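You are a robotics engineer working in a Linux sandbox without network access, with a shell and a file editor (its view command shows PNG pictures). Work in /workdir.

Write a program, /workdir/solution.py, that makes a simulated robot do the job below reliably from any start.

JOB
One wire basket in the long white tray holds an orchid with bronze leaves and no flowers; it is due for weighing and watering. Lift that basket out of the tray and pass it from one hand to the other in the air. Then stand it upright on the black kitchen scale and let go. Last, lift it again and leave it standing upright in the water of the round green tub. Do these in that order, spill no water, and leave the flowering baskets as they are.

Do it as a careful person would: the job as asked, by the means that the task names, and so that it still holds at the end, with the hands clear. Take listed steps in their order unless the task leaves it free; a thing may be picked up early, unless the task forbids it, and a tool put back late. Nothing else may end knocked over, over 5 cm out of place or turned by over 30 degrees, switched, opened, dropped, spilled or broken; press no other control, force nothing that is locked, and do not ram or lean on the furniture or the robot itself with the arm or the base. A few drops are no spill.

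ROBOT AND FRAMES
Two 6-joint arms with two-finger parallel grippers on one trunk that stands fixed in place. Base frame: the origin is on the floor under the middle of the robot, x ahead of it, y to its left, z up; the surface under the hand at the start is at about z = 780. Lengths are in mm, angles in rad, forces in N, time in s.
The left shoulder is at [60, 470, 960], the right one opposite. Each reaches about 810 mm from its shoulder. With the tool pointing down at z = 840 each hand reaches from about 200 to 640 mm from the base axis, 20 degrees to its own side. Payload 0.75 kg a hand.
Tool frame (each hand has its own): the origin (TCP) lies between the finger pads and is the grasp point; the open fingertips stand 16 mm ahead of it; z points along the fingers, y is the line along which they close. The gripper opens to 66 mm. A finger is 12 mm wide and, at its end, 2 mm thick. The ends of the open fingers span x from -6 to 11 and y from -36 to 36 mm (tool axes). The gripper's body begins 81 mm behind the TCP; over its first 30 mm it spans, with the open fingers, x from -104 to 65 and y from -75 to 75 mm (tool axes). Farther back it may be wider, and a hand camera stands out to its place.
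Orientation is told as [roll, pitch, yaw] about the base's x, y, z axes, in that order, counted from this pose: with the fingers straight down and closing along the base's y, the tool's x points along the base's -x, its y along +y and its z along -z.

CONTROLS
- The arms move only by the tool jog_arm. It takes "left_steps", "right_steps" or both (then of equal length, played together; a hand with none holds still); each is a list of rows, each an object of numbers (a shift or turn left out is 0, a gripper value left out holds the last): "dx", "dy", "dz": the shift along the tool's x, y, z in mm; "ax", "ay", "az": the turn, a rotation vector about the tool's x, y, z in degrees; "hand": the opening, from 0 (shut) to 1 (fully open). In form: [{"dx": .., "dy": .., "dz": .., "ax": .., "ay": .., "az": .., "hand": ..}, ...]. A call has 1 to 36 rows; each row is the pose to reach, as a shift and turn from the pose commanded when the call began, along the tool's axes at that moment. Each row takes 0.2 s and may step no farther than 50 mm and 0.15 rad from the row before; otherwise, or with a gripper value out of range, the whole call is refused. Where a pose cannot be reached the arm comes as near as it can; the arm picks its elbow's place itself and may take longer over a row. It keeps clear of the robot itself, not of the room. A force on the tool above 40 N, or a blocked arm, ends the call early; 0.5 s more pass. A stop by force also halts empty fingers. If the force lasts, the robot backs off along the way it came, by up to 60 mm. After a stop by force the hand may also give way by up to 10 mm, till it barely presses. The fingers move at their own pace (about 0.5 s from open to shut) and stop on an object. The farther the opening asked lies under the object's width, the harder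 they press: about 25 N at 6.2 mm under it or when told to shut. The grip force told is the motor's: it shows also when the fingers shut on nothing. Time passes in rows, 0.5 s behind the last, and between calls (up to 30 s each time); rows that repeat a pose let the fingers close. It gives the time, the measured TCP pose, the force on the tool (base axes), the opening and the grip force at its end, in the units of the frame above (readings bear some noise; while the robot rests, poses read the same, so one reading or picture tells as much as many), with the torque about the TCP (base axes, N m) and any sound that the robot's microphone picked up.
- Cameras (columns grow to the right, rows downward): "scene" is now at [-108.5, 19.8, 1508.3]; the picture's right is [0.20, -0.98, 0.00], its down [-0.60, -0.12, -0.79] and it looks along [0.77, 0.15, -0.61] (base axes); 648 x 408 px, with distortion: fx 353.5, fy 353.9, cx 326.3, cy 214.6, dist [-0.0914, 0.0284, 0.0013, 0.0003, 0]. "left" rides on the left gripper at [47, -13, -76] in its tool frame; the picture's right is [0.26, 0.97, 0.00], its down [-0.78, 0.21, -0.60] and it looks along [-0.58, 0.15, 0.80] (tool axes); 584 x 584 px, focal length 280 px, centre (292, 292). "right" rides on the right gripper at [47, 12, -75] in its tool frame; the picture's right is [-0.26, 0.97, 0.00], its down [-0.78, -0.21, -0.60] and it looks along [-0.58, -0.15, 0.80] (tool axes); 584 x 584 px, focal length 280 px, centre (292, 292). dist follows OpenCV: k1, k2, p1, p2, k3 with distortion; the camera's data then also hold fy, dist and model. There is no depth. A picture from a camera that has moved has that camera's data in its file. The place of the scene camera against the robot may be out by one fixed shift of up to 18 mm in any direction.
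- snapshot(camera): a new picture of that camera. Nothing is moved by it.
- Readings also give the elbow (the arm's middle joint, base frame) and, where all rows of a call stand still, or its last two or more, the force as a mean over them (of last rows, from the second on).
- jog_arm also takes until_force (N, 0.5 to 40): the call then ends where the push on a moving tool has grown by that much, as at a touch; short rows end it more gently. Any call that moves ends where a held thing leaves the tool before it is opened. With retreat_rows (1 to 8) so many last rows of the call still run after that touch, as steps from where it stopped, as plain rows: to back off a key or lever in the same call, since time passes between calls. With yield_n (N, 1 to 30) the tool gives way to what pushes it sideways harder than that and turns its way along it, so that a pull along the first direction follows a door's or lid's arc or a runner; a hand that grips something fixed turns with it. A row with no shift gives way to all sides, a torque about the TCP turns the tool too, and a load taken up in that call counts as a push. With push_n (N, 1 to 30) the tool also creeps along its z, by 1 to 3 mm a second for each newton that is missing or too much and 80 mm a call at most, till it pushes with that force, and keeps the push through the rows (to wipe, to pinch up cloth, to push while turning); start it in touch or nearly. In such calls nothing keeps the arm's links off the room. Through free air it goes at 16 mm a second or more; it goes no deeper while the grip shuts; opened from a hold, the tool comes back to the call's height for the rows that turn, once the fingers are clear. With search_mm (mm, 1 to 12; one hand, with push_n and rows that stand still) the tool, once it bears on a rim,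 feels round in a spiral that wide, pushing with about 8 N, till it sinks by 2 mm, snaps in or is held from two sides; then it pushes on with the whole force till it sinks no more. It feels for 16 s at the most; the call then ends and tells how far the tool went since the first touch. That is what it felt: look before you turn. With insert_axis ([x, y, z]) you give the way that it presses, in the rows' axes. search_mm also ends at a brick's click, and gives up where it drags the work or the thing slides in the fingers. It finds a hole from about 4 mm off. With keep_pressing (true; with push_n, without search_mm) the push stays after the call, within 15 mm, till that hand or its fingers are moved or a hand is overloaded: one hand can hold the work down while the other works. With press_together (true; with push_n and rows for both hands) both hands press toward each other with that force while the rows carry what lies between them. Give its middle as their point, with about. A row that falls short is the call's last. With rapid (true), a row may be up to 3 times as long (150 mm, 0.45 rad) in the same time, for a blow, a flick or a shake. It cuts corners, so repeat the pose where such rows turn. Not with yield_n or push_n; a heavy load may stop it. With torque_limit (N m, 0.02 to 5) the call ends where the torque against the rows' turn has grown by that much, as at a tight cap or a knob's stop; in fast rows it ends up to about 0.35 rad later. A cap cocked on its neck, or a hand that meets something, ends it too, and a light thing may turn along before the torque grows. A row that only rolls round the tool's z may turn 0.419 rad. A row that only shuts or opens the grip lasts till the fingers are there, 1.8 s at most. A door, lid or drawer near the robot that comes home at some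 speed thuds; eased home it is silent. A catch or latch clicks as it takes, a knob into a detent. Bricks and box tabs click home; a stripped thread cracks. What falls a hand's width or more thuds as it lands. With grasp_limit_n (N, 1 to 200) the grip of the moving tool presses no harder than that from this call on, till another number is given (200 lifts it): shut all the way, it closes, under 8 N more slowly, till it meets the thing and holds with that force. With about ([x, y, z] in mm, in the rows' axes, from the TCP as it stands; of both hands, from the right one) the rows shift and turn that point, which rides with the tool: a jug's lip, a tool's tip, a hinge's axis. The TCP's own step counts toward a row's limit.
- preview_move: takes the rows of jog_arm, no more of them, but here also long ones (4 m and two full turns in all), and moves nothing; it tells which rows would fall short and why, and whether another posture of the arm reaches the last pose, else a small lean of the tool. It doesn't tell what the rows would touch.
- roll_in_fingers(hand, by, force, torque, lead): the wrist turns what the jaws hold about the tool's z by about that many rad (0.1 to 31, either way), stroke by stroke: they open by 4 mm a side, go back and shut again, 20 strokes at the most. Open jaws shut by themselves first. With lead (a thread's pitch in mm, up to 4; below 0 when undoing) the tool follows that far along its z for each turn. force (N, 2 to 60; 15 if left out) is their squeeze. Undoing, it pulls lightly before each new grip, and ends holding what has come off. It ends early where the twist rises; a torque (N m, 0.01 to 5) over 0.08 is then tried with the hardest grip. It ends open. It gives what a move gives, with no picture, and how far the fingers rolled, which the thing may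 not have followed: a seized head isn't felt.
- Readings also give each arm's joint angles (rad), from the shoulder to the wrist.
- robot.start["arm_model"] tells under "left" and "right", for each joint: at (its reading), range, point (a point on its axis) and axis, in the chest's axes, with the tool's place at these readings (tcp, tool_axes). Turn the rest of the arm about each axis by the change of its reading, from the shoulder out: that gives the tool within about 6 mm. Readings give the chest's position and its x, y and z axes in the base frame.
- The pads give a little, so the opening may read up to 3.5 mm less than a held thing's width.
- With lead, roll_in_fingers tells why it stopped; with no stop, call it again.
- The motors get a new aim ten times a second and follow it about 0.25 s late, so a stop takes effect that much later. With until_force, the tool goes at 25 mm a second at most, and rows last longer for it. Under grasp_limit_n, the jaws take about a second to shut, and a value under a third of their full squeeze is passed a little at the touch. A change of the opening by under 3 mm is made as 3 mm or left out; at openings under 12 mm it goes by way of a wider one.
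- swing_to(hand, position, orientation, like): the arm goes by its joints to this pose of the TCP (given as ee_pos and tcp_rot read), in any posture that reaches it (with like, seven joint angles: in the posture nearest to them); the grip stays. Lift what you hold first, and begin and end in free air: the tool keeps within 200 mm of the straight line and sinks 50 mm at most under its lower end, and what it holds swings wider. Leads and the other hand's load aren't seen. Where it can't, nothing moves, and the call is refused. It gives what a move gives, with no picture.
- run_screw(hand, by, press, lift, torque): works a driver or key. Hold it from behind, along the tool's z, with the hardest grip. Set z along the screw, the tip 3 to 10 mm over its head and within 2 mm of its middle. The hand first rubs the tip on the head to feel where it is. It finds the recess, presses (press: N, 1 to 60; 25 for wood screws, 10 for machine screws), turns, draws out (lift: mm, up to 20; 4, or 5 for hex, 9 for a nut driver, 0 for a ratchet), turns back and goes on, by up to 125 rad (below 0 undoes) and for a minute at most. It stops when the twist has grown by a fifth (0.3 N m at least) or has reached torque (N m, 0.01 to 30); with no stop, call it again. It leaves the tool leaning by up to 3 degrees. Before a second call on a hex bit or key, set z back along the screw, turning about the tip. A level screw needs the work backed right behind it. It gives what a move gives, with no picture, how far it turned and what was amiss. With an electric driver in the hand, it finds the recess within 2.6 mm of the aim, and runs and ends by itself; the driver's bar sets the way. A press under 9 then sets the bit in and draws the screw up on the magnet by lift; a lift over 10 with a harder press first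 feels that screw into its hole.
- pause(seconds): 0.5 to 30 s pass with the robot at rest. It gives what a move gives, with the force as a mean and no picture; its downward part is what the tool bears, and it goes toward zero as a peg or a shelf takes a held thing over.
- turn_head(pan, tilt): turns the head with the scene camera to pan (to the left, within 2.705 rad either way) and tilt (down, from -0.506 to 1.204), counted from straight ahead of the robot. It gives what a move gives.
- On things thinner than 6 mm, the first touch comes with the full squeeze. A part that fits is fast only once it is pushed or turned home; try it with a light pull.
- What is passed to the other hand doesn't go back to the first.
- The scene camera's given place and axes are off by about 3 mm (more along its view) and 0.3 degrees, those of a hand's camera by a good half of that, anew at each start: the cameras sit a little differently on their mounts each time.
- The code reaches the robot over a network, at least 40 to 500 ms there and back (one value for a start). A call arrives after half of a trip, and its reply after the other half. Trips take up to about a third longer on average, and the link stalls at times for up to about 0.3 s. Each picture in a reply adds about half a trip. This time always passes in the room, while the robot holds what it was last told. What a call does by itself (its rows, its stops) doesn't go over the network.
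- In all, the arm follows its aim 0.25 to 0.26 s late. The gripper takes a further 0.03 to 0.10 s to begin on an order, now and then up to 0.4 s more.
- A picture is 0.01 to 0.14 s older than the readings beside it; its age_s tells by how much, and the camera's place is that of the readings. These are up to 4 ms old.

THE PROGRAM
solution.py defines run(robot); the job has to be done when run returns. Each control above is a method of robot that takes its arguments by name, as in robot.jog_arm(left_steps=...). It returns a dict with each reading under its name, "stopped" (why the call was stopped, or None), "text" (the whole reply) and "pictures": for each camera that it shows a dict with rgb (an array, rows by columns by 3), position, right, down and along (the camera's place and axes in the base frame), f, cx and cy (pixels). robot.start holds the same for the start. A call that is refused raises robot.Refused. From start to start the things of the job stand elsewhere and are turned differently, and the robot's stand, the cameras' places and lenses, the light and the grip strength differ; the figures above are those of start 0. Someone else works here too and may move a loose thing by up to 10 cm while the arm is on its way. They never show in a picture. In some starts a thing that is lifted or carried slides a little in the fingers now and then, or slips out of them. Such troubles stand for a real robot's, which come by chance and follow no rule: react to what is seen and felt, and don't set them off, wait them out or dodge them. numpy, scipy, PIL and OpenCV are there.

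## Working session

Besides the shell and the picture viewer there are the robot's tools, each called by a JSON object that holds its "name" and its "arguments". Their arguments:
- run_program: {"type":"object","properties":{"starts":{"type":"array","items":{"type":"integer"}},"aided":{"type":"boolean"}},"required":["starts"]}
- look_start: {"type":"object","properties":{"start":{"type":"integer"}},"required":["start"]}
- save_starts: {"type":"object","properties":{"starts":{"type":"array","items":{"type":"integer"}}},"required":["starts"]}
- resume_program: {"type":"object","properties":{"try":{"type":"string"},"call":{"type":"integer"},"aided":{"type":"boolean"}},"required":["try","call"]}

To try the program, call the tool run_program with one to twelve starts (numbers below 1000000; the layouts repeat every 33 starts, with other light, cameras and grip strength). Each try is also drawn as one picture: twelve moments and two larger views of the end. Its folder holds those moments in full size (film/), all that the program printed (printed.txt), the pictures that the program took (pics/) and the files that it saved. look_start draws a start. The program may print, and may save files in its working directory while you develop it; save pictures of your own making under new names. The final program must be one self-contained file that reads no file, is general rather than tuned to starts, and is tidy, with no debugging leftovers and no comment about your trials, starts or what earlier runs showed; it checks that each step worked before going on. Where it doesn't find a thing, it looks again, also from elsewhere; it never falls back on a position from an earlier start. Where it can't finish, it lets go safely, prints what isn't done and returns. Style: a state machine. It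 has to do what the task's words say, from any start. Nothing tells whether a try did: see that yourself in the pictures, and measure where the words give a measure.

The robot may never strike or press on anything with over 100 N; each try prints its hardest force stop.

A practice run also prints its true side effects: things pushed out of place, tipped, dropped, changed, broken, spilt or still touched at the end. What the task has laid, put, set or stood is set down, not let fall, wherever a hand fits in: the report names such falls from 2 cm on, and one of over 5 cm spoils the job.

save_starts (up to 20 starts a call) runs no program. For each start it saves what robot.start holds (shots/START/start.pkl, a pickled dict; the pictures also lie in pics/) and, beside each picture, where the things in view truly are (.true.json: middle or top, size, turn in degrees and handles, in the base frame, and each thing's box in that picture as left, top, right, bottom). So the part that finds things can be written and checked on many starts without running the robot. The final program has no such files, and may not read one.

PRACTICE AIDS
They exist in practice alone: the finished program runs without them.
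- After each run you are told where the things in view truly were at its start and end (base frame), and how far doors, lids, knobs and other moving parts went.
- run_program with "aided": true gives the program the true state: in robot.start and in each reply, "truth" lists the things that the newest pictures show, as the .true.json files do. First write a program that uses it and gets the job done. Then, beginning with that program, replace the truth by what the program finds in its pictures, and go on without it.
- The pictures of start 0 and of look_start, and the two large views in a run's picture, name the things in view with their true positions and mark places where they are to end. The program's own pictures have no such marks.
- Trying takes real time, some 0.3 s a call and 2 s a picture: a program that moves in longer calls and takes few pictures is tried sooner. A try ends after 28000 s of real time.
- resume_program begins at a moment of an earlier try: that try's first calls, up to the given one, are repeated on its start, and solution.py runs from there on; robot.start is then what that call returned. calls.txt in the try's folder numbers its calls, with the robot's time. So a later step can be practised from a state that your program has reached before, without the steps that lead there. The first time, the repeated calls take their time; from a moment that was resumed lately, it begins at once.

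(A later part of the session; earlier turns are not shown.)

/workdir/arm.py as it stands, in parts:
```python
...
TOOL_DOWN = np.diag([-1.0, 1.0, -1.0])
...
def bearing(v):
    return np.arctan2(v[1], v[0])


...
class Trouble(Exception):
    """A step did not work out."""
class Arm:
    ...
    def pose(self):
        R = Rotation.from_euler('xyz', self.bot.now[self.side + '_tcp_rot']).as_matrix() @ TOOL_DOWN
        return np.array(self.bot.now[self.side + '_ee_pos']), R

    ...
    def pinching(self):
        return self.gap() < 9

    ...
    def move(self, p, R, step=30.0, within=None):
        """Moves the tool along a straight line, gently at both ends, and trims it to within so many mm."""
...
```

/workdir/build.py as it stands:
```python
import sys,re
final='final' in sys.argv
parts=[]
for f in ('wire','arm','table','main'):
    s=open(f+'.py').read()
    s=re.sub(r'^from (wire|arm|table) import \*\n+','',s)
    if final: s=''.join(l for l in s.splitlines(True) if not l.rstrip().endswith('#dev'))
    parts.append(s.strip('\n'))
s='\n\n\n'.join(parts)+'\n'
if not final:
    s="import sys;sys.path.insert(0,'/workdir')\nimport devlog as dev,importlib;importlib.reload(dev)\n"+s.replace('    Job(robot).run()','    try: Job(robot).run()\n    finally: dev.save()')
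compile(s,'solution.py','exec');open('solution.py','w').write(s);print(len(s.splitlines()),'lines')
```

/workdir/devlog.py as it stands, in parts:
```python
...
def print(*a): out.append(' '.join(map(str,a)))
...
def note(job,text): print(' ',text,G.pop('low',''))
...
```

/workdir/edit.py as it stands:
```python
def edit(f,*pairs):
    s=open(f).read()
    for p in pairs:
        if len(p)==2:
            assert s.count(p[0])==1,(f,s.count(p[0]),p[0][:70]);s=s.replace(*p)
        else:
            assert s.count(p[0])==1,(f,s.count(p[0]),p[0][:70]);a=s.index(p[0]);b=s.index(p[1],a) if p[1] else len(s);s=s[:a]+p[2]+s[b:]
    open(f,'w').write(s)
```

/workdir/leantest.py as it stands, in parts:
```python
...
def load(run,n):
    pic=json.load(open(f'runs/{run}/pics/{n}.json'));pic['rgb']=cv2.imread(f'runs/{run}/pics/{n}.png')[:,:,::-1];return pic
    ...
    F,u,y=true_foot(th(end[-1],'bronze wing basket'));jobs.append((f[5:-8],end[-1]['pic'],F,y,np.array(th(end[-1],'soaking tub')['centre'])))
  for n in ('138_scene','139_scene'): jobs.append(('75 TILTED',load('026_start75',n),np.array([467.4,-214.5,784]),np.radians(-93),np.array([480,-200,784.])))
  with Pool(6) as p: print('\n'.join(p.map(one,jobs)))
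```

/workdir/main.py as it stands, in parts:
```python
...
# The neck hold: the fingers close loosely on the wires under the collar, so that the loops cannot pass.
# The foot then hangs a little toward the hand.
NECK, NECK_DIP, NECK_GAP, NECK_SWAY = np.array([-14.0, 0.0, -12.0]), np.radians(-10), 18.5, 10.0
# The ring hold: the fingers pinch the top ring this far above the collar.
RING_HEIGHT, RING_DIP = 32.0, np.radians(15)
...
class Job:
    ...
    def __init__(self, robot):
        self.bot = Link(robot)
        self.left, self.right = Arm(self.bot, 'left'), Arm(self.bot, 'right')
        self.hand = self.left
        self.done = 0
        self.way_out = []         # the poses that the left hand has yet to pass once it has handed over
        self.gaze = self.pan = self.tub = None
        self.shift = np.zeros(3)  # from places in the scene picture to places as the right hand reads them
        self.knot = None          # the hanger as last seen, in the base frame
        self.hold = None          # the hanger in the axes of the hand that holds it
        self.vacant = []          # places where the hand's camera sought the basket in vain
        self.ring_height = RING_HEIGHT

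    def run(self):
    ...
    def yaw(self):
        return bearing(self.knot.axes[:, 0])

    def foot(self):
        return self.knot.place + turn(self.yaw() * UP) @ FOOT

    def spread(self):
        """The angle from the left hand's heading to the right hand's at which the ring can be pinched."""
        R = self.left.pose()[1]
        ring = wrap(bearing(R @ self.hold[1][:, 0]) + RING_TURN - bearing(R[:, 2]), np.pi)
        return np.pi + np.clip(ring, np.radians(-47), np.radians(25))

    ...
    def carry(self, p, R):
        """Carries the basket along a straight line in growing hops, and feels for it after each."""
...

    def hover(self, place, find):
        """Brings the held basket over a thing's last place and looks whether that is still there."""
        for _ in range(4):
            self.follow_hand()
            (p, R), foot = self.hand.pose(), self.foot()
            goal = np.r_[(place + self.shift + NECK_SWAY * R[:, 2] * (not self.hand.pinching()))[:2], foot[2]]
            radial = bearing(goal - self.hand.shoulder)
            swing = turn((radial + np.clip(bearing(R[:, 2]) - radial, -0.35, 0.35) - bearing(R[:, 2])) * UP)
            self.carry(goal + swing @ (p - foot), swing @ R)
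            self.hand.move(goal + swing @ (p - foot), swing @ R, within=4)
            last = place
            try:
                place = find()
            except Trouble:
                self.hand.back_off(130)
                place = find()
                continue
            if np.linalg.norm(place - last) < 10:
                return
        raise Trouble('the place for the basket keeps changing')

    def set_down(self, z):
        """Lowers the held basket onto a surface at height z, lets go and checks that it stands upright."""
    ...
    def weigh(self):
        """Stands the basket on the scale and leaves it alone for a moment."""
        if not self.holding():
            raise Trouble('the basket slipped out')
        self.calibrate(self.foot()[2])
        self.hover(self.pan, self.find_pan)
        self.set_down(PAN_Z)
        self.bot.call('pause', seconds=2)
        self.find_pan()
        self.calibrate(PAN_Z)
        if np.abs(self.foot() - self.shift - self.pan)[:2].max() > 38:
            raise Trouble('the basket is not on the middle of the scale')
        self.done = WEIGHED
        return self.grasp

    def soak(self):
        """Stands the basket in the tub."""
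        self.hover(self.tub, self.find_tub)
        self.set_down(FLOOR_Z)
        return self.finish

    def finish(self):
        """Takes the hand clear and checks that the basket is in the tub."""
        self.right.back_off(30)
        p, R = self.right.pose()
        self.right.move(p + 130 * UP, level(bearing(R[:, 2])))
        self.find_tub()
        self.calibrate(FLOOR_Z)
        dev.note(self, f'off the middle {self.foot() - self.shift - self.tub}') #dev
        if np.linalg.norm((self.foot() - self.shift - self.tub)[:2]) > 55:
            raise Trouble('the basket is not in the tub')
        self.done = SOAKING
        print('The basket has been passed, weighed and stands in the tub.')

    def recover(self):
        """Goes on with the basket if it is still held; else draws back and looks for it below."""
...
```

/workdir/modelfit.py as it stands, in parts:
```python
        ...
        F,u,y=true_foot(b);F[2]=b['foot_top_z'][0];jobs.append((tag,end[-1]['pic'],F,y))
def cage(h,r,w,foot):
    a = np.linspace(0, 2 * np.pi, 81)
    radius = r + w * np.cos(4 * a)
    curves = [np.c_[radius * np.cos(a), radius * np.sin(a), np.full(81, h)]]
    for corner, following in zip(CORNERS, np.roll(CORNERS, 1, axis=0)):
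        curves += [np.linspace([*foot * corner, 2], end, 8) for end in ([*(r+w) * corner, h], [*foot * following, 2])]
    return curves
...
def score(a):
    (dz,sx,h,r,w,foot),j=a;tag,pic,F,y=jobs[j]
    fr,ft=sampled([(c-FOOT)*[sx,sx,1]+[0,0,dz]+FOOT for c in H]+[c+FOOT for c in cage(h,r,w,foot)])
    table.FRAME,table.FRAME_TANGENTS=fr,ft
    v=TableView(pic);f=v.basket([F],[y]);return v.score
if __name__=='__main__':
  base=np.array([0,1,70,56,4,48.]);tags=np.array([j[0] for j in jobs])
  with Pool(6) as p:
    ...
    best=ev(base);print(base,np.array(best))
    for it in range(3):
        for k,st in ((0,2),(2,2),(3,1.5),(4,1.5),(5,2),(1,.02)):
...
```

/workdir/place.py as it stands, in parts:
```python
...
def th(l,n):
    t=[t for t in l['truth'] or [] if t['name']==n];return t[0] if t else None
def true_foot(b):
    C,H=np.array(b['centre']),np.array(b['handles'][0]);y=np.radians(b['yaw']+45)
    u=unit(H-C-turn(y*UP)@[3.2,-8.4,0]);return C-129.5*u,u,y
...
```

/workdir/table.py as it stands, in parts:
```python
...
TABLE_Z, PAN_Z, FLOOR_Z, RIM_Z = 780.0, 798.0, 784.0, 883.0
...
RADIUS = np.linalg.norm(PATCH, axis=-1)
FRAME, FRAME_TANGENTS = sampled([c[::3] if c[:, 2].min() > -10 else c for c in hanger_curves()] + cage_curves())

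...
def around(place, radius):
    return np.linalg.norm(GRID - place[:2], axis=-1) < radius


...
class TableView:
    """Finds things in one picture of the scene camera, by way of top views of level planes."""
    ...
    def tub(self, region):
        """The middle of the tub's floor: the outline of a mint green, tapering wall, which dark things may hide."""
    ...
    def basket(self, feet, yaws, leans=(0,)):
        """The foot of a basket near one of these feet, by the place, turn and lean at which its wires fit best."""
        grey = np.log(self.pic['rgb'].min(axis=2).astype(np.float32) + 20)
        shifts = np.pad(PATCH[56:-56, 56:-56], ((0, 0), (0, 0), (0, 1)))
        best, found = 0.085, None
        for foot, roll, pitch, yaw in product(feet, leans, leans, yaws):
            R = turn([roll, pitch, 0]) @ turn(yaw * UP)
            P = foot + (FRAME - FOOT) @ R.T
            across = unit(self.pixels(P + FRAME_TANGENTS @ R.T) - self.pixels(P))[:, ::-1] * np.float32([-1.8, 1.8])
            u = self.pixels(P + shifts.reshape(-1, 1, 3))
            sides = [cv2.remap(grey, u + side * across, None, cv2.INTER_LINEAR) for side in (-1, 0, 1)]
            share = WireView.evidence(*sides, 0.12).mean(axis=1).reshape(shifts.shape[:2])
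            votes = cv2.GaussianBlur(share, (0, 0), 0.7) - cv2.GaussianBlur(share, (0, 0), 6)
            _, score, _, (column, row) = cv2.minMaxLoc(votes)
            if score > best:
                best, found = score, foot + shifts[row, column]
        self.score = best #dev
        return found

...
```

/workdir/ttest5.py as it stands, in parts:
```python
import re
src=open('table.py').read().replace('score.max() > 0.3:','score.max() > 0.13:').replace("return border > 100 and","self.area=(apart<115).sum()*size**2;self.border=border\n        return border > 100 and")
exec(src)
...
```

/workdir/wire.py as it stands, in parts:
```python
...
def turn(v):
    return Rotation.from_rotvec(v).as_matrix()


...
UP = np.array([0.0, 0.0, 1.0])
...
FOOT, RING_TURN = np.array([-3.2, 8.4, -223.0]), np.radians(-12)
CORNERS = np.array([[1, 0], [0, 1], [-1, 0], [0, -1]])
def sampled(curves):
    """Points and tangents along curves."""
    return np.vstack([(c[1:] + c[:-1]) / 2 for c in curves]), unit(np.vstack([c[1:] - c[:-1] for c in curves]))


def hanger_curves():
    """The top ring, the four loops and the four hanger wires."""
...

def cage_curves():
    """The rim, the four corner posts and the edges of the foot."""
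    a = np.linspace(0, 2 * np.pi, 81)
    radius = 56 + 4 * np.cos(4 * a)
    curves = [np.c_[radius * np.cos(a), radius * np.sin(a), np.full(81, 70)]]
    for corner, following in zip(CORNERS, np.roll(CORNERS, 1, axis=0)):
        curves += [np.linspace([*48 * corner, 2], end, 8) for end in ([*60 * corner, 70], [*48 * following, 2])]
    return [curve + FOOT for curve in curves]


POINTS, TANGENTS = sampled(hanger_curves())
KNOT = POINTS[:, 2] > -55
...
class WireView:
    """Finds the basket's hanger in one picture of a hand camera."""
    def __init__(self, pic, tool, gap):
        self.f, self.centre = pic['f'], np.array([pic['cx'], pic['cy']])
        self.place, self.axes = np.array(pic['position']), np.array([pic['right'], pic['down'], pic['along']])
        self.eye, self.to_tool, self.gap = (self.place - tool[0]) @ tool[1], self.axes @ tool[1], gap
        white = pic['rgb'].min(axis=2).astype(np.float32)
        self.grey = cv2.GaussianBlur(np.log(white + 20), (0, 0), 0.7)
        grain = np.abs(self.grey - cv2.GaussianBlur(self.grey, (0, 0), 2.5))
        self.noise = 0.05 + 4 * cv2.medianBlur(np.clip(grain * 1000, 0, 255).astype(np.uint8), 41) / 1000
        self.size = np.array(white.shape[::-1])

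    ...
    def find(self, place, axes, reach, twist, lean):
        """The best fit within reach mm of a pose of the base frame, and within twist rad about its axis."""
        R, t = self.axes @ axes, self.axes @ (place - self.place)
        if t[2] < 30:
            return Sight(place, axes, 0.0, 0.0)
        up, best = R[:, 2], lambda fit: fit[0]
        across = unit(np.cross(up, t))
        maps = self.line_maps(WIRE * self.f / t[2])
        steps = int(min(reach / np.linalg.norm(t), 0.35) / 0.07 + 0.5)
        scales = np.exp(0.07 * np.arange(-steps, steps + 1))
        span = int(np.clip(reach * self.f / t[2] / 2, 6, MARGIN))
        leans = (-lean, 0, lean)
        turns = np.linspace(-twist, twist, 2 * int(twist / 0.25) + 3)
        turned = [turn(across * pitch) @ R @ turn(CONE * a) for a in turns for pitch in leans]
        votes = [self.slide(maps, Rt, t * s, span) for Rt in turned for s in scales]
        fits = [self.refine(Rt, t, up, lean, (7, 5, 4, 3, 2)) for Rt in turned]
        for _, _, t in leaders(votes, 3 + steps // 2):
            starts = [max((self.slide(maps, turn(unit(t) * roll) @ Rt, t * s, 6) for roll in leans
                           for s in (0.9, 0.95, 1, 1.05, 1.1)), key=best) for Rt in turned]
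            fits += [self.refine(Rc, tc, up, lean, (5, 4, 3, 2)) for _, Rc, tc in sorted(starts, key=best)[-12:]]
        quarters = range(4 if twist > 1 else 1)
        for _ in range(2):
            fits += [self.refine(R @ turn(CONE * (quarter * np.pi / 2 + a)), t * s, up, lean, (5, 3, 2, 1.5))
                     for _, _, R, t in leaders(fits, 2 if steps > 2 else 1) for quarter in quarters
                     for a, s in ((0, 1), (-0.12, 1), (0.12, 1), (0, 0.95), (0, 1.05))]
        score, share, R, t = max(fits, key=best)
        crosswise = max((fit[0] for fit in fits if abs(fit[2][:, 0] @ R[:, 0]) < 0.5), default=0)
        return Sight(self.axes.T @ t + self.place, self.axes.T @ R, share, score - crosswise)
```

```bash
cd /workdir && cat > up75.py <<'E'
from leantest import *
M=np.array([[-0.26,0.97,0],[-0.78,-0.21,-0.60],[-0.58,-0.15,0.80]]);u,_,vt=np.linalg.svd(M);M=u@vt
def axis(run,n,collar,yaw):
    pic=load(run,n);A=np.array([pic['right'],pic['down'],pic['along']]);R=A.T@M;p=np.array(pic['position'])-R@[47,12,-75]
    s=WireView(pic,(p,R),66).find(np.array(collar,float),turn(np.radians(yaw)*UP),50,0.5,0.1)
    print(run,n,'%.2f'%s.share,s.place,np.degrees((turn(-bearing(R[:,2])*UP)@s.axes[:,2])[:2]))
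axis('026_start75','075_right',[378,20,1021],-93)
axis('026_start75','134_right',[482,-196,1007],-93)
E
python3 up75.py
python3 - <<'E'
s=open('/workdir/modelfit.py').read()
s=s.replace("def cage(h,r,w,foot):","def cage(h,r,w,foot,fz):").replace("[*foot * corner, 2]","[*foot * corner, fz]").replace("[*foot * following, 2]","[*foot * following, fz]")
s=s.replace("(dz,sx,h,r,w,foot),j=a","(fz,sx,h,r,w,foot),j=a;dz=0").replace("cage(h,r,w,foot)])","cage(h,r,w,foot,fz)])").replace("[0,1,70,56,4,48.]","[2,1,60,54.5,4,44.]").replace("range(3):","range(2):")
open('/workdir/modelfit2.py','w').write(s)
E
python3 modelfit2.py
```

```text
026_start75 075_right 0.68 [ 375.3    6.7 1029.5] [-1.1 -1.9]
026_start75 134_right 0.84 [ 483.  -216.8 1018. ] [ 4.4 -1. ]
[ 2.   1.  60.  54.5  4.  44. ] [0.187 0.181 0.192 0.113]
[-6.    1.02 58.   54.5   4.   44.  ] [0.194 0.19  0.197 0.118]
[-6.    1.02 58.   54.5   4.   44.  ] [0.194 0.19  0.197 0.118]
```

```bash
cd /workdir && cat > biastest.py <<'E'
from modelfit2 import cage,H
from place import *
from multiprocessing import Pool
import table
np.set_printoptions(precision=1,suppress=True,linewidth=170)
jobs=[]
for f in sorted(glob.glob('runs/0[12]*/log.pkl'))[8:]:
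    log,moves=pickle.load(open(f,'rb'))
    for tag in ('weigh','soak','finish'):
        end=[l for l in log if l['tag']==tag and l['cam']=='scene' and th(l,'bronze wing basket')]
        if not end: continue
        b=th(end[-1],'bronze wing basket');F,u,y=true_foot(b)
        t=th(end[-1],'kitchen scale pan' if tag=='weigh' else 'soaking tub')
        if t: jobs.append((tag,end[-1]['pic'],F,y,np.array(t.get('top') or t['centre']),u))
def one(a):
    (fz,h,r,w,foot),j=a;tag,pic,F,y,T,u=jobs[j]
    table.FRAME,table.FRAME_TANGENTS=sampled(H+[c+FOOT for c in cage(h,r,w,foot,fz)])
    v=TableView(pic);t=(v.pan if tag=='weigh' else v.tub)(around(T,100))
    s=np.linspace(-1,1,5)
    f=v.basket([F],y+0.03+0.2*s,0.1*s if tag=='soak' else [0])
    return np.r_[((f-t)-(F-T))[:2],v.score*100] if f is not None and t is not None else np.full(3,np.nan)
if __name__=='__main__':
  tags=np.array([j[0] for j in jobs])
  with Pool(6) as p:
    for m in ((2,70,56,4,48),(0,60,54.5,4,44),(-6,58,54.5,4,44)):
        e=np.array(p.map(one,[(m,j) for j in range(len(jobs))]))
        for tag in ('weigh','soak','finish'):
            x=e[tags==tag];print(m,tag,'none',np.isnan(x[:,0]).sum(),'mean',np.nanmean(x,0),'std',np.nanstd(x,0),'max',np.nanmax(np.abs(x[:,:2]),0),'min score %.1f'%np.nanmin(x[:,2]))
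E
time python3 biastest.py
```

```text
(2, 70, 56, 4, 48) weigh none 1 mean [ 1.3 -2.7 16. ] std [1.5 1.6 1.9] max [5. 5.] min score 11.4
(2, 70, 56, 4, 48) soak none 0 mean [-1.2 -1.9 10.8] std [13.1  7.   1.3] max [25.  22.5] min score 8.7
(2, 70, 56, 4, 48) finish none 0 mean [-3.  -0.2 13.1] std [5.7 2.4 1.6] max [20.   7.5] min score 10.0
(0, 60, 54.5, 4, 44) weigh none 1 mean [ 5.9 -1.9 18.2] std [1.5 1.7 3.3] max [7.5 5. ] min score 12.1
(0, 60, 54.5, 4, 44) soak none 0 mean [ 2.1 -0.8 12.7] std [6.7 4.2 1.9] max [35. 10.] min score 8.7
(0, 60, 54.5, 4, 44) finish none 0 mean [ 3.7 -1.7 18.4] std [1.9 1.7 2.5] max [10.   7.5] min score 11.2
(-6, 58, 54.5, 4, 44) weigh none 1 mean [ 7.6 -1.8 18.5] std [1.9 1.6 3.2] max [10.  5.] min score 13.1
(-6, 58, 54.5, 4, 44) soak none 0 mean [ 5.3 -2.1 13.5] std [3.6 2.9 1.8] max [12.5 10. ] min score 8.8
(-6, 58, 54.5, 4, 44) finish none 0 mean [ 5.5 -2.2 18.9] std [1.6 1.3 2.5] max [10.   7.5] min score 11.6
real	7m40.603s
user	14m34.783s
sys	0m13.360s
```

```bash
cd /workdir && cat > reg.py <<'E'
from place import *
np.set_printoptions(precision=1,suppress=True,linewidth=170)
rows=[]
for f in sorted(glob.glob('runs/0[12]*/log.pkl'))[4:]:
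    log,moves=pickle.load(open(f,'rb'))
    hov=[l for l in log if l['tag']=='soak' and l['cam']=='scene' and th(l,'bronze wing basket')]
    end=[l for l in log if l['tag']=='finish' and th(l,'bronze wing basket')]
    if not hov or not end: continue
    T=np.array(th(end[-1],'soaking tub')['centre']);o=th(end[-1],'bronze wing orchid')
    F,u,y=true_foot(th(end[-1],'bronze wing basket'));Fh,uh,yh=true_foot(th(hov[-1],'bronze wing basket'))
    r=hov[-1]['r'];R=Rotation.from_euler('xyz',r['right_tcp_rot']).as_matrix()@TOOL_DOWN;Hd=turn(-bearing(R[:,2])*UP)
    N=Fh+215*(uh-UP)
    low=[m[2] for m in moves[hov[-1]['call']:] if m[2]['right_finger_gap']<30][-1]
    drift=np.array(low['right_ee_pos'])-r['right_ee_pos']
    rows.append(np.r_[(Hd@(F-T))[:2],(Hd@(Fh-T))[:2],(Hd@(N-T))[:2],(Hd@drift)[:2],o['tilt'],np.cos(y-np.pi/4-bearing(R[:,2]))])
r=np.array(rows);ok=r[:,8]<6
for n,m in (('all',r[:,8]>-1),('clear',ok),('clear, leaf ahead',ok&(r[:,9]>0)),('clear, leaf behind',ok&(r[:,9]<0)),('all ahead',r[:,9]>0),('all behind',r[:,9]<0)):
    x=r[m];print(n,len(x))
    for k,v in (('end',x[:,:2]),('hover foot',x[:,2:4]),('hover neck',x[:,4:6]),('drift',x[:,6:8]),('end-foot',x[:,:2]-x[:,2:4]),('end-neck',x[:,:2]-x[:,4:6]),('end-mid',x[:,:2]-(x[:,4:6]+x[:,2:4])/2),('end-mid-drift',x[:,:2]-(x[:,4:6]+x[:,2:4])/2-x[:,6:8])):
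        if n in('all','clear') or k in('end','hover foot','hover neck','end-mid'): print('   %-14s'%k,v.mean(0),v.std(0))
E
python3 reg.py
```

```text
all 47
   end            [-1. -6.] [11.9  8. ]
   hover foot     [-3.1 -6.5] [ 9.3 10.7]
   hover neck     [ 3.2 -8.5] [9.6 7.2]
   drift          [-0.4 -0.1] [1.2 2.2]
   end-foot       [2.1 0.5] [10.2  7.1]
   end-neck       [-4.1  2.6] [8.9 7.8]
   end-mid        [-1.   1.5] [8.3 5.3]
   end-mid-drift  [-0.6  1.6] [8.1 5. ]
clear 29
   end            [ 1.8 -7.3] [8.6 6.2]
   hover foot     [-1.9 -8.9] [7.3 9.8]
   hover neck     [  4.2 -10. ] [10.2  7.9]
   drift          [-0.1  0.1] [1.  2.1]
   end-foot       [3.8 1.6] [11.4  6.8]
   end-neck       [-2.4  2.7] [6.5 7.6]
   end-mid        [0.7 2.1] [7.9 5.2]
   end-mid-drift  [0.8 2.1] [7.8 4.9]
clear, leaf ahead 12
   end            [-7.2 -4.9] [3.5 4.8]
   hover foot     [ 0.1 -6.7] [5.9 7.2]
   hover neck     [-2.1 -6. ] [5.9 5.9]
   end-mid        [-6.3  1.4] [5.5 5.7]
clear, leaf behind 17
   end            [ 8.2 -9. ] [4.4 6.6]
   hover foot     [ -3.4 -10.5] [ 7.8 11.1]
   hover neck     [  8.7 -12.7] [10.2  8. ]
   end-mid        [5.5 2.7] [5.1 4.7]
all ahead 19
   end            [-1.1 -4.7] [9.6 5.9]
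   hover foot     [ 2.7 -5.6] [6.8 8. ]
   hover neck     [ 1.6 -5.6] [7.6 5.9]
   end-mid        [-3.3  0.9] [6.1 4.9]
all behind 28
   end            [-0.9 -6.8] [13.3  9.1]
   hover foot     [-7. -7.] [ 8.7 12.2]
   hover neck     [  4.2 -10.5] [10.6  7.4]
   end-mid        [0.5 2. ] [9.2 5.5]
```

```bash
cd /workdir && python3 - <<'E'
from edit import edit
edit('wire.py',("def cage_curves():","POINTS, TANGENTS",'''def basket_curves():
    """The whole basket as seen from afar, about the middle of its foot: hanger, rim, corner posts and foot."""
    curves = [1.025 * ((c[::3] if c[:, 2].min() > -10 else c) - FOOT) for c in hanger_curves()]
    a = np.linspace(0, 2 * np.pi, 81)
    radius = 54.5 + 4 * np.cos(4 * a)
    curves.append(np.c_[radius * np.cos(a), radius * np.sin(a), np.full(81, 64)])
    for corner, following in zip(CORNERS, np.roll(CORNERS, 1, axis=0)):
        curves += [np.linspace([*44 * corner, 0], end, 8) for end in ([*58.5 * corner, 64], [*44 * following, 0])]
    return curves


'''))
edit('table.py',("FRAME, FRAME_TANGENTS = sampled([c[::3] if c[:, 2].min() > -10 else c for c in hanger_curves()] + cage_curves())","FRAME, FRAME_TANGENTS = sampled(basket_curves())"),
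("P = foot + (FRAME - FOOT) @ R.T","P = foot + FRAME @ R.T"))
edit('main.py',
("""# The foot then hangs a little toward the hand.
NECK, NECK_DIP, NECK_GAP, NECK_SWAY = np.array([-14.0, 0.0, -12.0]), np.radians(-10), 18.5, 10.0
""","""# The foot then comes down a little off its expected place, by NECK_SWAY in the tool's axes.
NECK, NECK_DIP, NECK_GAP = np.array([-14.0, 0.0, -12.0]), np.radians(-10), 18.5
NECK_SWAY = np.array([0.0, -6.0, -11.0])
# The longest leaf would lie on the tub's rim unless the foot stands this far off the middle, in the hanger's axes.
LEAF_ROOM = np.array([-8.0, 8.0, 0.0])
"""),
("""        self.ring_height = RING_HEIGHT
""","""        self.plumb = None         # the basket's axis as the hand's camera saw it on the flat scale
        self.ring_height, self.lean_limit = RING_HEIGHT, np.radians(4.5)
"""),
("""    def spread(self):""","""    def axis(self):
        \"\"\"The basket's axis, in level axes that head the way the hand does.\"\"\"
        return turn(-bearing(self.hand.pose()[1][:, 2]) * UP) @ self.knot.axes[:, 2]

    def spread(self):"""),
("""    def hover(self, place, find):
        \"\"\"Brings the held basket over a thing's last place and looks whether that is still there.\"\"\"
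""","""    def hover(self, place, find, aside=(0, 0, 0)):
        \"\"\"Brings the held basket over a thing's last place and looks whether that is still there.\"\"\"
"""),
("""            goal = np.r_[(place + self.shift + NECK_SWAY * R[:, 2] * (not self.hand.pinching()))[:2], foot[2]]
            radial = bearing(goal - self.hand.shoulder)
            swing = turn((radial + np.clip(bearing(R[:, 2]) - radial, -0.35, 0.35) - bearing(R[:, 2])) * UP)
            self.carry(goal + swing @ (p - foot), swing @ R)
            self.hand.move(goal + swing @ (p - foot), swing @ R, within=4)
""","""            foot = foot + R @ NECK_SWAY * (not self.hand.pinching()) - turn(self.yaw() * UP) @ aside
            goal = np.r_[(place + self.shift)[:2], foot[2]]
            radial = bearing(goal - self.hand.shoulder)
            swing = turn((radial + np.clip(bearing(R[:, 2]) - radial, -0.35, 0.35) - bearing(R[:, 2])) * UP)
            self.carry(goal + swing @ (p - foot), swing @ R)
            self.hand.move(goal + swing @ (p - foot), swing @ R, within=4)
"""),
("""        self.set_down(PAN_Z)
""","""        self.set_down(PAN_Z)
        self.plumb = self.axis()
"""),
("self.hover(self.tub, self.find_tub)","self.hover(self.tub, self.find_tub, LEAF_ROOM)"),
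("""checks that the basket is in the tub.\"\"\"
""","""checks that the basket stands flat in the tub.\"\"\"
        lean = np.linalg.norm(self.axis() - self.plumb)
"""),
("""        dev.note(self, f'off the middle {self.foot() - self.shift - self.tub}') #dev
""","""        dev.note(self, f'off the middle {self.foot() - self.shift - self.tub} lean {np.degrees(lean):.1f}') #dev
"""),
("""            raise Trouble('the basket is not in the tub')
""","""            raise Trouble('the basket is not in the tub')
        if lean > self.lean_limit:
            self.lean_limit += np.radians(1)  # a lean that keeps coming back is the camera's own
            raise Trouble('the basket leans in the tub')
"""))
E
python3 - <<'E'
import sys;sys.path.insert(0,'/workdir')
from table import *
# basket x axis = hanger x turned by -45 deg
print(turn(np.pi/4*UP)@np.array([-8,8,0.]))
E
python3 build.py; grep -n "cage_curves\|FRAME" *.py | grep -v "^solution\|^final" | cut -c1-120
```

```text
[-1.13137085e+01 -8.88178420e-16  0.00000000e+00]
1106 lines
biastest.py:17:    table.FRAME,table.FRAME_TANGENTS=sampled(H+[c+FOOT for c in cage(h,r,w,foot,fz)])
e1.py:28:def cage_curves():
e1.py:43:FRAME, FRAME_TANGENTS = along([curve[::3] if curve[:, 2].min() > -10 else curve for curve in hanger_curves()] +
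e1.py:60:            P = foot + (FRAME - FOOT) @ R.T
e1.py:61:            across = unit(self.pixels(P + FRAME_TANGENTS @ R.T) - self.pixels(P))[:, ::-1] * np.float32([-1.8, 
e2.py:3:edit('table.py',('FRAME, FRAME_TANGENTS = along([curve[::3] if curve[:, 2].min() > -10 else curve for curve in h
e2.py:4: 'FRAME, FRAME_TANGENTS = sampled([c[::3] if c[:, 2].min() > -10 else c for c in hanger_curves()] + cage_curves(
leantest.py:12:        P = foot + (FRAME - FOOT) @ R.T
leantest.py:13:        across = unit(self.pixels(P + FRAME_TANGENTS @ R.T) - self.pixels(P))[:, ::-1] * np.float32([-1.8
modelfit.py:25:    table.FRAME,table.FRAME_TANGENTS=fr,ft
modelfit2.py:25:    table.FRAME,table.FRAME_TANGENTS=fr,ft
table.py:8:FRAME, FRAME_TANGENTS = sampled(basket_curves())
table.py:99:            P = foot + FRAME @ R.T
table.py:100:            across = unit(self.pixels(P + FRAME_TANGENTS @ R.T) - self.pixels(P))[:, ::-1] * np.float32([-1
wire_a.py:53:def cage_curves():
```

```bash
cd /workdir && sed -e 's/^from modelfit2.*//' -e '/table.FRAME,table/d' -e "s/for tag in ('weigh','soak','finish'):/for tag in ('weigh','finish'):/" -e 's/for m in ((2,70.*/for m in ((0,0,0,0,0),):/' biastest.py > biastest2.py && python3 biastest2.py
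```

```text
(0, 0, 0, 0, 0) weigh none 1 mean [ 2.6 -2.2 19.1] std [1.8 1.5 3. ] max [5. 5.] min score 13.9
(0, 0, 0, 0, 0) finish none 0 mean [-0.7 -0.2 19.3] std [1.9 1.4 2.7] max [5. 5.] min score 11.2
```

{"name": "run_program", "arguments": {"starts": [74,75,78,84,85,99], "aided": true}}

```text
start 74: the program ran to its end; ended at 217 s after 115 calls; force stops 0; side effects: none; picture: runs/029_start74/film.png
truly, at the start (base frame, mm): bronze wing basket middle [797.0, 372.0, 914.0], turned -140.0 degrees; kitchen scale pan top [378.0, 70.0, 798.0], turned -90.0 degrees; soak tub top [480.0, -150.0, 784.0], turned -90.0 degrees; soaking tub middle [480.0, -150.0, 831.0], turned -90.0 degrees; kitchen scale tare button middle [274.0, 15.0, 799.0], slid to -0.0 (shut 0.0, open 2.0); kitchen scale middle [360.0, 70.0, 789.0], turned -90.0 degrees; long orchid leaf middle [657.0, -244.0, 927.0], turned to -0.0 degrees (shut -60.0, open 70.0); feed meter middle [530.0, 136.0, 788.0], turned -90.0 degrees; long orchid leaf middle [689.0, -211.0, 938.0], turned to 0.0 degrees (shut -60.0, open 70.0); long orchid leaf middle [708.0, -230.0, 945.0], turned to 0.0 degrees (shut -60.0, open 70.0); long orchid leaf middle [747.0, -139.0, 1049.0], turned to -0.0 degrees (shut -60.0, open 70.0); long orchid leaf middle [725.0, -196.0, 938.0], turned to 0.0 degrees (shut -60.0, open 70.0); long orchid leaf middle [726.0, -239.0, 943.0], turned to 0.1 degrees (shut -60.0, open 70.0); spiral notebook middle [380.0, -446.0, 787.0], turned -90.0 degrees; long orchid leaf middle [779.0, -150.0, 1000.0], turned to 0.0 degrees (shut -60.0, open 70.0); long orchid leaf middle [783.0, -129.0, 1003.0], turned to 0.0 degrees (shut -60.0, open 70.0)
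truly, at the end (base frame, mm): bronze wing basket middle [480.0, -136.0, 913.0], turned -135.0 degrees; kitchen scale pan top [378.0, 70.0, 798.0], turned -90.0 degrees; bronze wing label middle [474.0, -144.0, 927.0], turned to -2.0 degrees (shut -35.0, open 50.0); long orchid leaf middle [657.0, -244.0, 927.0], turned to -0.0 degrees (shut -60.0, open 70.0); soaking tub middle [480.0, -150.0, 831.0], turned -90.0 degrees; bronze wing orchid middle [477.0, -139.0, 848.0], turned -134.0 degrees; long orchid leaf middle [689.0, -211.0, 938.0], turned to 0.0 degrees (shut -60.0, open 70.0); long orchid leaf middle [708.0, -230.0, 945.0], turned to 0.0 degrees (shut -60.0, open 70.0); long orchid leaf middle [747.0, -139.0, 1049.0], turned to -0.0 degrees (shut -60.0, open 70.0); long orchid leaf middle [726.0, -239.0, 943.0], turned to 0.1 degrees (shut -60.0, open 70.0); long orchid leaf middle [725.0, -196.0, 938.0], turned to 0.0 degrees (shut -60.0, open 70.0); spiral notebook middle [380.0, -446.0, 787.0], turned -90.0 degrees; feed meter middle [530.0, 136.0, 788.0], turned -90.0 degrees; kitchen scale middle [360.0, 70.0, 789.0], turned -90.0 degrees; long orchid leaf middle [779.0, -150.0, 1000.0], turned to 0.0 degrees (shut -60.0, open 70.0); long orchid leaf middle [783.0, -129.0, 1003.0], turned to 0.0 degrees (shut -60.0, open 70.0)
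truly, parts that move: kitchen scale tare button slides from 0 (shut) to 2 (open) mm: -0 at the start, -0 to -0 on the way, -0 at the end; long orchid leaf turns from -60 (shut) to 70 (open) degrees: -0 at the start, -0 to -0 on the way, -0 at the end; long orchid leaf turns from -60 (shut) to 70 (open) degrees: 0 at the start, 0 to 0 on the way, 0 at the end; long orchid leaf turns from -60 (shut) to 70 (open) degrees: 0 at the start, 0 to 0 on the way, 0 at the end; long orchid leaf turns from -60 (shut) to 70 (open) degrees: -0 at the start, -0 to -0 on the way, -0 at the end; long orchid leaf turns from -60 (shut) to 70 (open) degrees: 0 at the start, 0 to 0 on the way, 0 at the end; long orchid leaf turns from -60 (shut) to 70 (open) degrees: 0.1 at the start, 0.1 to 0.1 on the way, 0.1 at the end; long orchid leaf turns from -60 (shut) to 70 (open) degrees: 0 at the start, 0 to 0 on the way, 0 at the end
The basket has been passed, weighed and stands in the tub.

start 75: the program ran to its end; ended at 228 s after 113 calls; force stops 0; side effects: none; picture: runs/029_start75/film.png
truly, at the start (base frame, mm): bronze wing basket middle [670.0, 284.0, 914.0], turned -76.0 degrees; kitchen scale pan top [378.0, 20.0, 798.0], turned -90.0 degrees; soak tub top [480.0, -200.0, 784.0], turned -90.0 degrees; kitchen scale tare button middle [274.0, -35.0, 799.0], slid to -0.0 (shut 0.0, open 2.0); kitchen scale middle [360.0, 20.0, 789.0], turned -90.0 degrees; soaking tub middle [480.0, -200.0, 831.0], turned -90.0 degrees; feed meter key middle [530.0, 24.0, 797.0], slid to -0.0 (shut 0.0, open 2.0); feed meter middle [530.0, 85.0, 788.0], turned -90.0 degrees
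truly, at the end (base frame, mm): bronze wing basket middle [494.0, -182.0, 913.0], turned -136.0 degrees; kitchen scale pan top [378.0, 20.0, 798.0], turned -90.0 degrees; soak tub top [480.0, -200.0, 784.0], turned -90.0 degrees; bronze wing label middle [488.0, -190.0, 927.0], turned to -1.7 degrees (shut -35.0, open 50.0); long orchid leaf middle [657.0, -294.0, 927.0], turned to -0.0 degrees (shut -60.0, open 70.0); soaking tub middle [480.0, -200.0, 831.0], turned -90.0 degrees; bronze wing orchid middle [492.0, -185.0, 848.0], turned -134.0 degrees; long orchid leaf middle [689.0, -261.0, 938.0], turned to 0.0 degrees (shut -60.0, open 70.0); long orchid leaf middle [708.0, -280.0, 945.0], turned to 0.0 degrees (shut -60.0, open 70.0); long orchid leaf middle [747.0, -189.0, 1049.0], turned to -0.0 degrees (shut -60.0, open 70.0); long orchid leaf middle [726.0, -289.0, 943.0], turned to 0.1 degrees (shut -60.0, open 70.0); long orchid leaf middle [725.0, -246.0, 938.0], turned to 0.0 degrees (shut -60.0, open 70.0); plant mister trigger middle [564.0, -596.0, 960.0], turned to -0.0 degrees (shut 0.0, open 20.0); spiral notebook middle [380.0, -497.0, 787.0], turned -90.0 degrees; long orchid leaf middle [779.0, -200.0, 1000.0], turned to 0.0 degrees (shut -60.0, open 70.0); long orchid leaf middle [783.0, -179.0, 1003.0], turned to 0.0 degrees (shut -60.0, open 70.0)
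truly, parts that move: kitchen scale tare button slides from 0 (shut) to 2 (open) mm: -0 at the start, -0 to -0 on the way, -0 at the end; feed meter key slides from 0 (shut) to 2 (open) mm: -0 at the start, -0 to -0 on the way, -0 at the end; long orchid leaf turns from -60 (shut) to 70 (open) degrees: -0 at the start, -0 to -0 on the way, -0 at the end; long orchid leaf turns from -60 (shut) to 70 (open) degrees: 0 at the start, 0 to 0 on the way, 0 at the end; long orchid leaf turns from -60 (shut) to 70 (open) degrees: 0 at the start, 0 to 0 on the way, 0 at the end; long orchid leaf turns from -60 (shut) to 70 (open) degrees: -0 at the start, -0 to -0 on the way, -0 at the end; long orchid leaf turns from -60 (shut) to 70 (open) degrees: 0.1 at the start, 0.1 to 0.1 on the way, 0.1 at the end; long orchid leaf turns from -60 (shut) to 70 (open) degrees: 0 at the start, 0 to 0 on the way, 0 at the end
The basket has been passed, weighed and stands in the tub.

start 78: the program ran to its end; ended at 200 s after 119 calls; force stops 0; side effects: none; picture: runs/029_start78/film.png
truly, at the start (base frame, mm): bronze wing basket middle [775.0, 264.0, 914.0], turned -119.0 degrees; kitchen scale pan top [478.0, 20.0, 798.0], turned -90.0 degrees; soak tub top [580.0, -200.0, 784.0], turned -90.0 degrees; kitchen scale tare button middle [374.0, -35.0, 799.0], slid to -0.0 (shut 0.0, open 2.0); kitchen scale middle [460.0, 20.0, 789.0], turned -90.0 degrees; soaking tub middle [580.0, -200.0, 831.0], turned -90.0 degrees; feed meter middle [630.0, 86.0, 788.0], turned -90.0 degrees; feed meter key middle [630.0, 24.0, 797.0], slid to -0.0 (shut 0.0, open 2.0); bronze wing label middle [773.0, 253.0, 928.0], turned to -0.0 degrees (shut -35.0,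 open 50.0)
truly, at the end (base frame, mm): bronze wing basket middle [587.0, -187.0, 913.0], turned -146.0 degrees; kitchen scale pan top [478.0, 20.0, 798.0], turned -90.0 degrees; bronze wing label middle [580.0, -195.0, 927.0], turned to -1.4 degrees (shut -35.0, open 50.0); soaking tub middle [580.0, -200.0, 831.0], turned -90.0 degrees; long orchid leaf middle [757.0, -294.0, 927.0], turned to -0.0 degrees (shut -60.0, open 70.0); bronze wing orchid middle [585.0, -190.0, 848.0], turned -145.0 degrees; long orchid leaf middle [789.0, -261.0, 938.0], turned to 0.0 degrees (shut -60.0, open 70.0); long orchid leaf middle [808.0, -280.0, 945.0], turned to 0.0 degrees (shut -60.0, open 70.0); long orchid leaf middle [847.0, -189.0, 1049.0], turned to -0.0 degrees (shut -60.0, open 70.0); long orchid leaf middle [826.0, -289.0, 943.0], turned to 0.1 degrees (shut -60.0, open 70.0); long orchid leaf middle [825.0, -246.0, 938.0], turned to 0.0 degrees (shut -60.0, open 70.0); spiral notebook middle [480.0, -496.0, 787.0], turned -90.0 degrees; long orchid leaf middle [879.0, -200.0, 1000.0], turned to 0.0 degrees (shut -60.0, open 70.0); kitchen scale tare button middle [374.0, -35.0, 799.0], slid to -0.0 (shut 0.0, open 2.0); long orchid leaf middle [883.0, -179.0, 1003.0], turned to 0.0 degrees (shut -60.0, open 70.0); long orchid leaf middle [916.0, -237.0, 1083.0], turned to -0.0 degrees (shut -60.0, open 70.0)
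truly, parts that move: kitchen scale tare button slides from 0 (shut) to 2 (open) mm: -0 at the start, -0 to -0 on the way, -0 at the end; feed meter key slides from 0 (shut) to 2 (open) mm: -0 at the start, -0 to -0 on the way, -0 at the end; bronze wing label turns from -35 (shut) to 50 (open) degrees: -0 at the start, -1.4 to -0 on the way, -1.4 at the end; long orchid leaf turns from -60 (shut) to 70 (open) degrees: -0 at the start, -0 to -0 on the way, -0 at the end; long orchid leaf turns from -60 (shut) to 70 (open) degrees: 0 at the start, 0 to 0 on the way, 0 at the end; long orchid leaf turns from -60 (shut) to 70 (open) degrees: 0 at the start, 0 to 0 on the way, 0 at the end; plant mister trigger turns from 0 (shut) to 20 (open) degrees: -0 at the start, -0 to -0 on the way, -0 at the end; long orchid leaf turns from -60 (shut) to 70 (open) degrees: 0.1 at the start, 0.1 to 0.1 on the way, 0.1 at the end
The basket has been passed, weighed and stands in the tub.

start 84: the program ran to its end; ended at 191 s after 111 calls; force stops 0; side effects: none; picture: runs/029_start84/film.png
truly, at the start (base frame, mm): bronze wing basket middle [802.0, 364.0, 914.0], turned -174.0 degrees; kitchen scale pan top [378.0, 70.0, 798.0], turned -90.0 degrees; soak tub top [480.0, -150.0, 784.0], turned -90.0 degrees; kitchen scale tare button middle [274.0, 15.0, 799.0], slid to -0.0 (shut 0.0, open 2.0); feed meter middle [530.0, 135.0, 788.0], turned -90.0 degrees; kitchen scale middle [360.0, 70.0, 789.0], turned -90.0 degrees; soaking tub middle [480.0, -150.0, 831.0], turned -90.0 degrees; feed meter key middle [530.0, 74.0, 797.0], slid to -0.0 (shut 0.0, open 2.0); bronze wing label middle [792.0, 359.0, 928.0], turned to -0.0 degrees (shut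 -35.0, open 50.0); long orchid leaf middle [657.0, -244.0, 927.0], turned to -0.0 degrees (shut -60.0, open 70.0); bronze wing orchid middle [798.0, 363.0, 849.0], turned -174.0 degrees; long orchid leaf middle [689.0, -211.0, 938.0], turned to 0.0 degrees (shut -60.0, open 70.0)
truly, at the end (base frame, mm): bronze wing basket middle [479.0, -158.0, 913.0], turned 47.0 degrees; kitchen scale pan top [378.0, 70.0, 798.0], turned -90.0 degrees; bronze wing label middle [484.0, -149.0, 927.0], turned to -1.5 degrees (shut -35.0, open 50.0); long orchid leaf middle [657.0, -244.0, 927.0], turned to -0.0 degrees (shut -60.0, open 70.0); soaking tub middle [480.0, -150.0, 831.0], turned -90.0 degrees; bronze wing orchid middle [480.0, -155.0, 848.0], turned 47.0 degrees; long orchid leaf middle [689.0, -211.0, 938.0], turned to 0.0 degrees (shut -60.0, open 70.0); long orchid leaf middle [708.0, -230.0, 945.0], turned to 0.0 degrees (shut -60.0, open 70.0); long orchid leaf middle [747.0, -139.0, 1049.0], turned to -0.0 degrees (shut -60.0, open 70.0); long orchid leaf middle [726.0, -239.0, 943.0], turned to 0.1 degrees (shut -60.0, open 70.0); long orchid leaf middle [725.0, -196.0, 938.0], turned to 0.0 degrees (shut -60.0, open 70.0); spiral notebook middle [380.0, -447.0, 787.0], turned -90.0 degrees; long orchid leaf middle [779.0, -150.0, 1000.0], turned to 0.0 degrees (shut -60.0, open 70.0); long orchid leaf middle [783.0, -129.0, 1003.0], turned to 0.0 degrees (shut -60.0, open 70.0); long orchid leaf middle [816.0, -187.0, 1083.0], turned to -0.0 degrees (shut -60.0, open 70.0); feed meter middle [530.0, 135.0, 788.0], turned -90.0 degrees
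truly, parts that move: kitchen scale tare button slides from 0 (shut) to 2 (open) mm: -0 at the start, -0 to -0 on the way, -0 at the end; feed meter key slides from 0 (shut) to 2 (open) mm: -0 at the start, -0 to -0 on the way, -0 at the end; bronze wing label turns from -35 (shut) to 50 (open) degrees: -0 at the start, -1.5 to 0.1 on the way, -1.5 at the end; long orchid leaf turns from -60 (shut) to 70 (open) degrees: -0 at the start, -0 to -0 on the way, -0 at the end; long orchid leaf turns from -60 (shut) to 70 (open) degrees: 0 at the start, 0 to 0 on the way, 0 at the end; long orchid leaf turns from -60 (shut) to 70 (open) degrees: 0 at the start, 0 to 0 on the way, 0 at the end; plant mister trigger turns from 0 (shut) to 20 (open) degrees: -0 at the start, -0 to -0 on the way, -0 at the end; long orchid leaf turns from -60 (shut) to 70 (open) degrees: 0.1 at the start, 0.1 to 0.1 on the way, 0.1 at the end
The basket has been passed, weighed and stands in the tub.

start 85: the program ran to its end; ended at 409 s after 230 calls; force stops 4, the hardest at 40 N; side effects: basket bronze is still touched; picture: runs/029_start85/film.png
truly, at the start (base frame, mm): bronze wing basket middle [768.0, 283.0, 914.0], turned -50.0 degrees; kitchen scale pan top [428.0, -30.0, 798.0], turned -90.0 degrees; soak tub top [530.0, -250.0, 784.0], turned -90.0 degrees; kitchen scale tare button middle [324.0, -85.0, 799.0], slid to -0.0 (shut 0.0, open 2.0); kitchen scale middle [410.0, -30.0, 789.0], turned -90.0 degrees; soaking tub middle [530.0, -250.0, 831.0], turned -90.0 degrees; feed meter key middle [580.0, -26.0, 797.0], slid to -0.0 (shut 0.0, open 2.0); feed meter middle [580.0, 35.0, 788.0], turned -90.0 degrees; lava stone middle [718.0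, 617.0, 829.0], turned -105.0 degrees
truly, at the end (base frame, mm): bronze wing basket middle [325.0, 82.0, 936.0], turned -55.0 degrees; kitchen scale pan top [428.0, -30.0, 798.0], turned -90.0 degrees; soak tub top [530.0, -250.0, 784.0], turned -90.0 degrees; bronze wing label middle [337.0, 77.0, 950.0], turned to 1.3 degrees (shut -35.0, open 50.0); bronze wing orchid middle [323.0, 77.0, 871.0], turned -55.0 degrees; kitchen scale middle [410.0, -30.0, 789.0], turned -90.0 degrees; kitchen scale tare button middle [324.0, -85.0, 799.0], slid to -0.0 (shut 0.0, open 2.0); feed meter middle [580.0, 35.0, 788.0], turned -90.0 degrees; soaking tub middle [530.0, -250.0, 831.0], turned -90.0 degrees; long orchid leaf middle [707.0, -344.0, 927.0], turned to -0.0 degrees (shut -60.0, open 70.0); long orchid leaf middle [739.0, -311.0, 938.0], turned to 0.0 degrees (shut -60.0, open 70.0); long orchid leaf middle [758.0, -330.0, 945.0], turned to 0.0 degrees (shut -60.0, open 70.0); long orchid leaf middle [797.0, -239.0, 1049.0], turned to -0.0 degrees (shut -60.0, open 70.0); long orchid leaf middle [775.0, -296.0, 938.0], turned to 0.0 degrees (shut -60.0, open 70.0); long orchid leaf middle [776.0, -339.0, 943.0], turned to 0.1 degrees (shut -60.0, open 70.0); long orchid leaf middle [829.0, -250.0, 1000.0], turned to 0.0 degrees (shut -60.0, open 70.0)
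truly, parts that move: kitchen scale tare button slides from 0 (shut) to 2 (open) mm: -0 at the start, -0 to -0 on the way, -0 at the end; feed meter key slides from 0 (shut) to 2 (open) mm: -0 at the start, -0 to -0 on the way, -0 at the end; long orchid leaf turns from -60 (shut) to 70 (open) degrees: -0 at the start, -0 to -0 on the way, -0 at the end; long orchid leaf turns from -60 (shut) to 70 (open) degrees: 0 at the start, 0 to 0 on the way, 0 at the end; long orchid leaf turns from -60 (shut) to 70 (open) degrees: 0 at the start, 0 to 0 on the way, 0 at the end; long orchid leaf turns from -60 (shut) to 70 (open) degrees: -0 at the start, -0 to -0 on the way, -0 at the end; long orchid leaf turns from -60 (shut) to 70 (open) degrees: 0 at the start, 0 to 0 on the way, 0 at the end; long orchid leaf turns from -60 (shut) to 70 (open) degrees: 0.1 at the start, 0.1 to 0.1 on the way, 0.1 at the end
take: the right hand caught the loops
take: the right hand caught the loops
take: the right hand caught the loops
take: the right hand caught the loops
hand_over: the right hand missed the ring
hand_over: the right hand missed the ring
hand_over: the right hand missed the ring
hand_over: the right hand missed the ring
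Not done: pass it to the other hand; stand it on the scale; stand it in the tub.

start 99: the program ran to its end; ended at 206 s after 122 calls; force stops 1, the hardest at 40 N; side effects: none; picture: runs/029_start99/film.png
truly, at the start (base frame, mm): bronze wing basket middle [757.0, 221.0, 914.0], turned 14.0 degrees; kitchen scale pan top [428.0, 20.0, 798.0], turned -90.0 degrees; soak tub top [530.0, -200.0, 784.0], turned -90.0 degrees; kitchen scale tare button middle [324.0, -35.0, 799.0], slid to -0.0 (shut 0.0, open 2.0); kitchen scale middle [410.0, 20.0, 789.0], turned -90.0 degrees; soaking tub middle [530.0, -200.0, 831.0], turned -90.0 degrees; feed meter middle [580.0, 86.0, 788.0], turned -90.0 degrees; long orchid leaf middle [707.0, -294.0, 927.0], turned to -0.0 degrees (shut -60.0, open 70.0); long orchid leaf middle [739.0, -261.0, 938.0], turned to 0.0 degrees (shut -60.0, open 70.0)
truly, at the end (base frame, mm): bronze wing basket middle [547.0, -200.0, 913.0], turned -141.0 degrees; kitchen scale pan top [428.0, 20.0, 798.0], turned -90.0 degrees; soak tub top [530.0, -200.0, 784.0], turned -90.0 degrees; bronze wing label middle [539.0, -205.0, 927.0], turned to -3.8 degrees (shut -35.0, open 50.0); long orchid leaf middle [707.0, -294.0, 927.0], turned to -0.0 degrees (shut -60.0, open 70.0); soaking tub middle [530.0, -200.0, 831.0], turned -90.0 degrees; bronze wing orchid middle [544.0, -202.0, 848.0], turned -142.0 degrees; long orchid leaf middle [739.0, -261.0, 938.0], turned to 0.0 degrees (shut -60.0, open 70.0); long orchid leaf middle [758.0, -280.0, 945.0], turned to 0.0 degrees (shut -60.0, open 70.0); long orchid leaf middle [797.0, -189.0, 1049.0], turned to -0.0 degrees (shut -60.0, open 70.0);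 long orchid leaf middle [776.0, -289.0, 943.0], turned to 0.1 degrees (shut -60.0, open 70.0); long orchid leaf middle [775.0, -246.0, 938.0], turned to 0.0 degrees (shut -60.0, open 70.0); plant mister trigger middle [615.0, -596.0, 960.0], turned to -0.0 degrees (shut 0.0, open 20.0); spiral notebook middle [430.0, -496.0, 787.0], turned -90.0 degrees; long orchid leaf middle [829.0, -200.0, 1000.0], turned to 0.0 degrees (shut -60.0, open 70.0); long orchid leaf middle [833.0, -179.0, 1003.0], turned to 0.0 degrees (shut -60.0, open 70.0)
truly, parts that move: kitchen scale tare button slides from 0 (shut) to 2 (open) mm: -0 at the start, -0 to -0 on the way, -0 at the end; long orchid leaf turns from -60 (shut) to 70 (open) degrees: -0 at the start, -0 to -0 on the way, -0 at the end; long orchid leaf turns from -60 (shut) to 70 (open) degrees: 0 at the start, 0 to 0 on the way, 0 at the end; long orchid leaf turns from -60 (shut) to 70 (open) degrees: 0 at the start, 0 to 0 on the way, 0 at the end; long orchid leaf turns from -60 (shut) to 70 (open) degrees: -0 at the start, -0 to -0 on the way, -0 at the end; long orchid leaf turns from -60 (shut) to 70 (open) degrees: 0.1 at the start, 0.1 to 0.1 on the way, 0.1 at the end; plant mister trigger turns from 0 (shut) to 20 (open) degrees: -0 at the start, -0 to -0 on the way, -0 at the end; long orchid leaf turns from -60 (shut) to 70 (open) degrees: 0 at the start, 0 to 0 on the way, 0 at the end
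The basket has been passed, weighed and stands in the tub.
```

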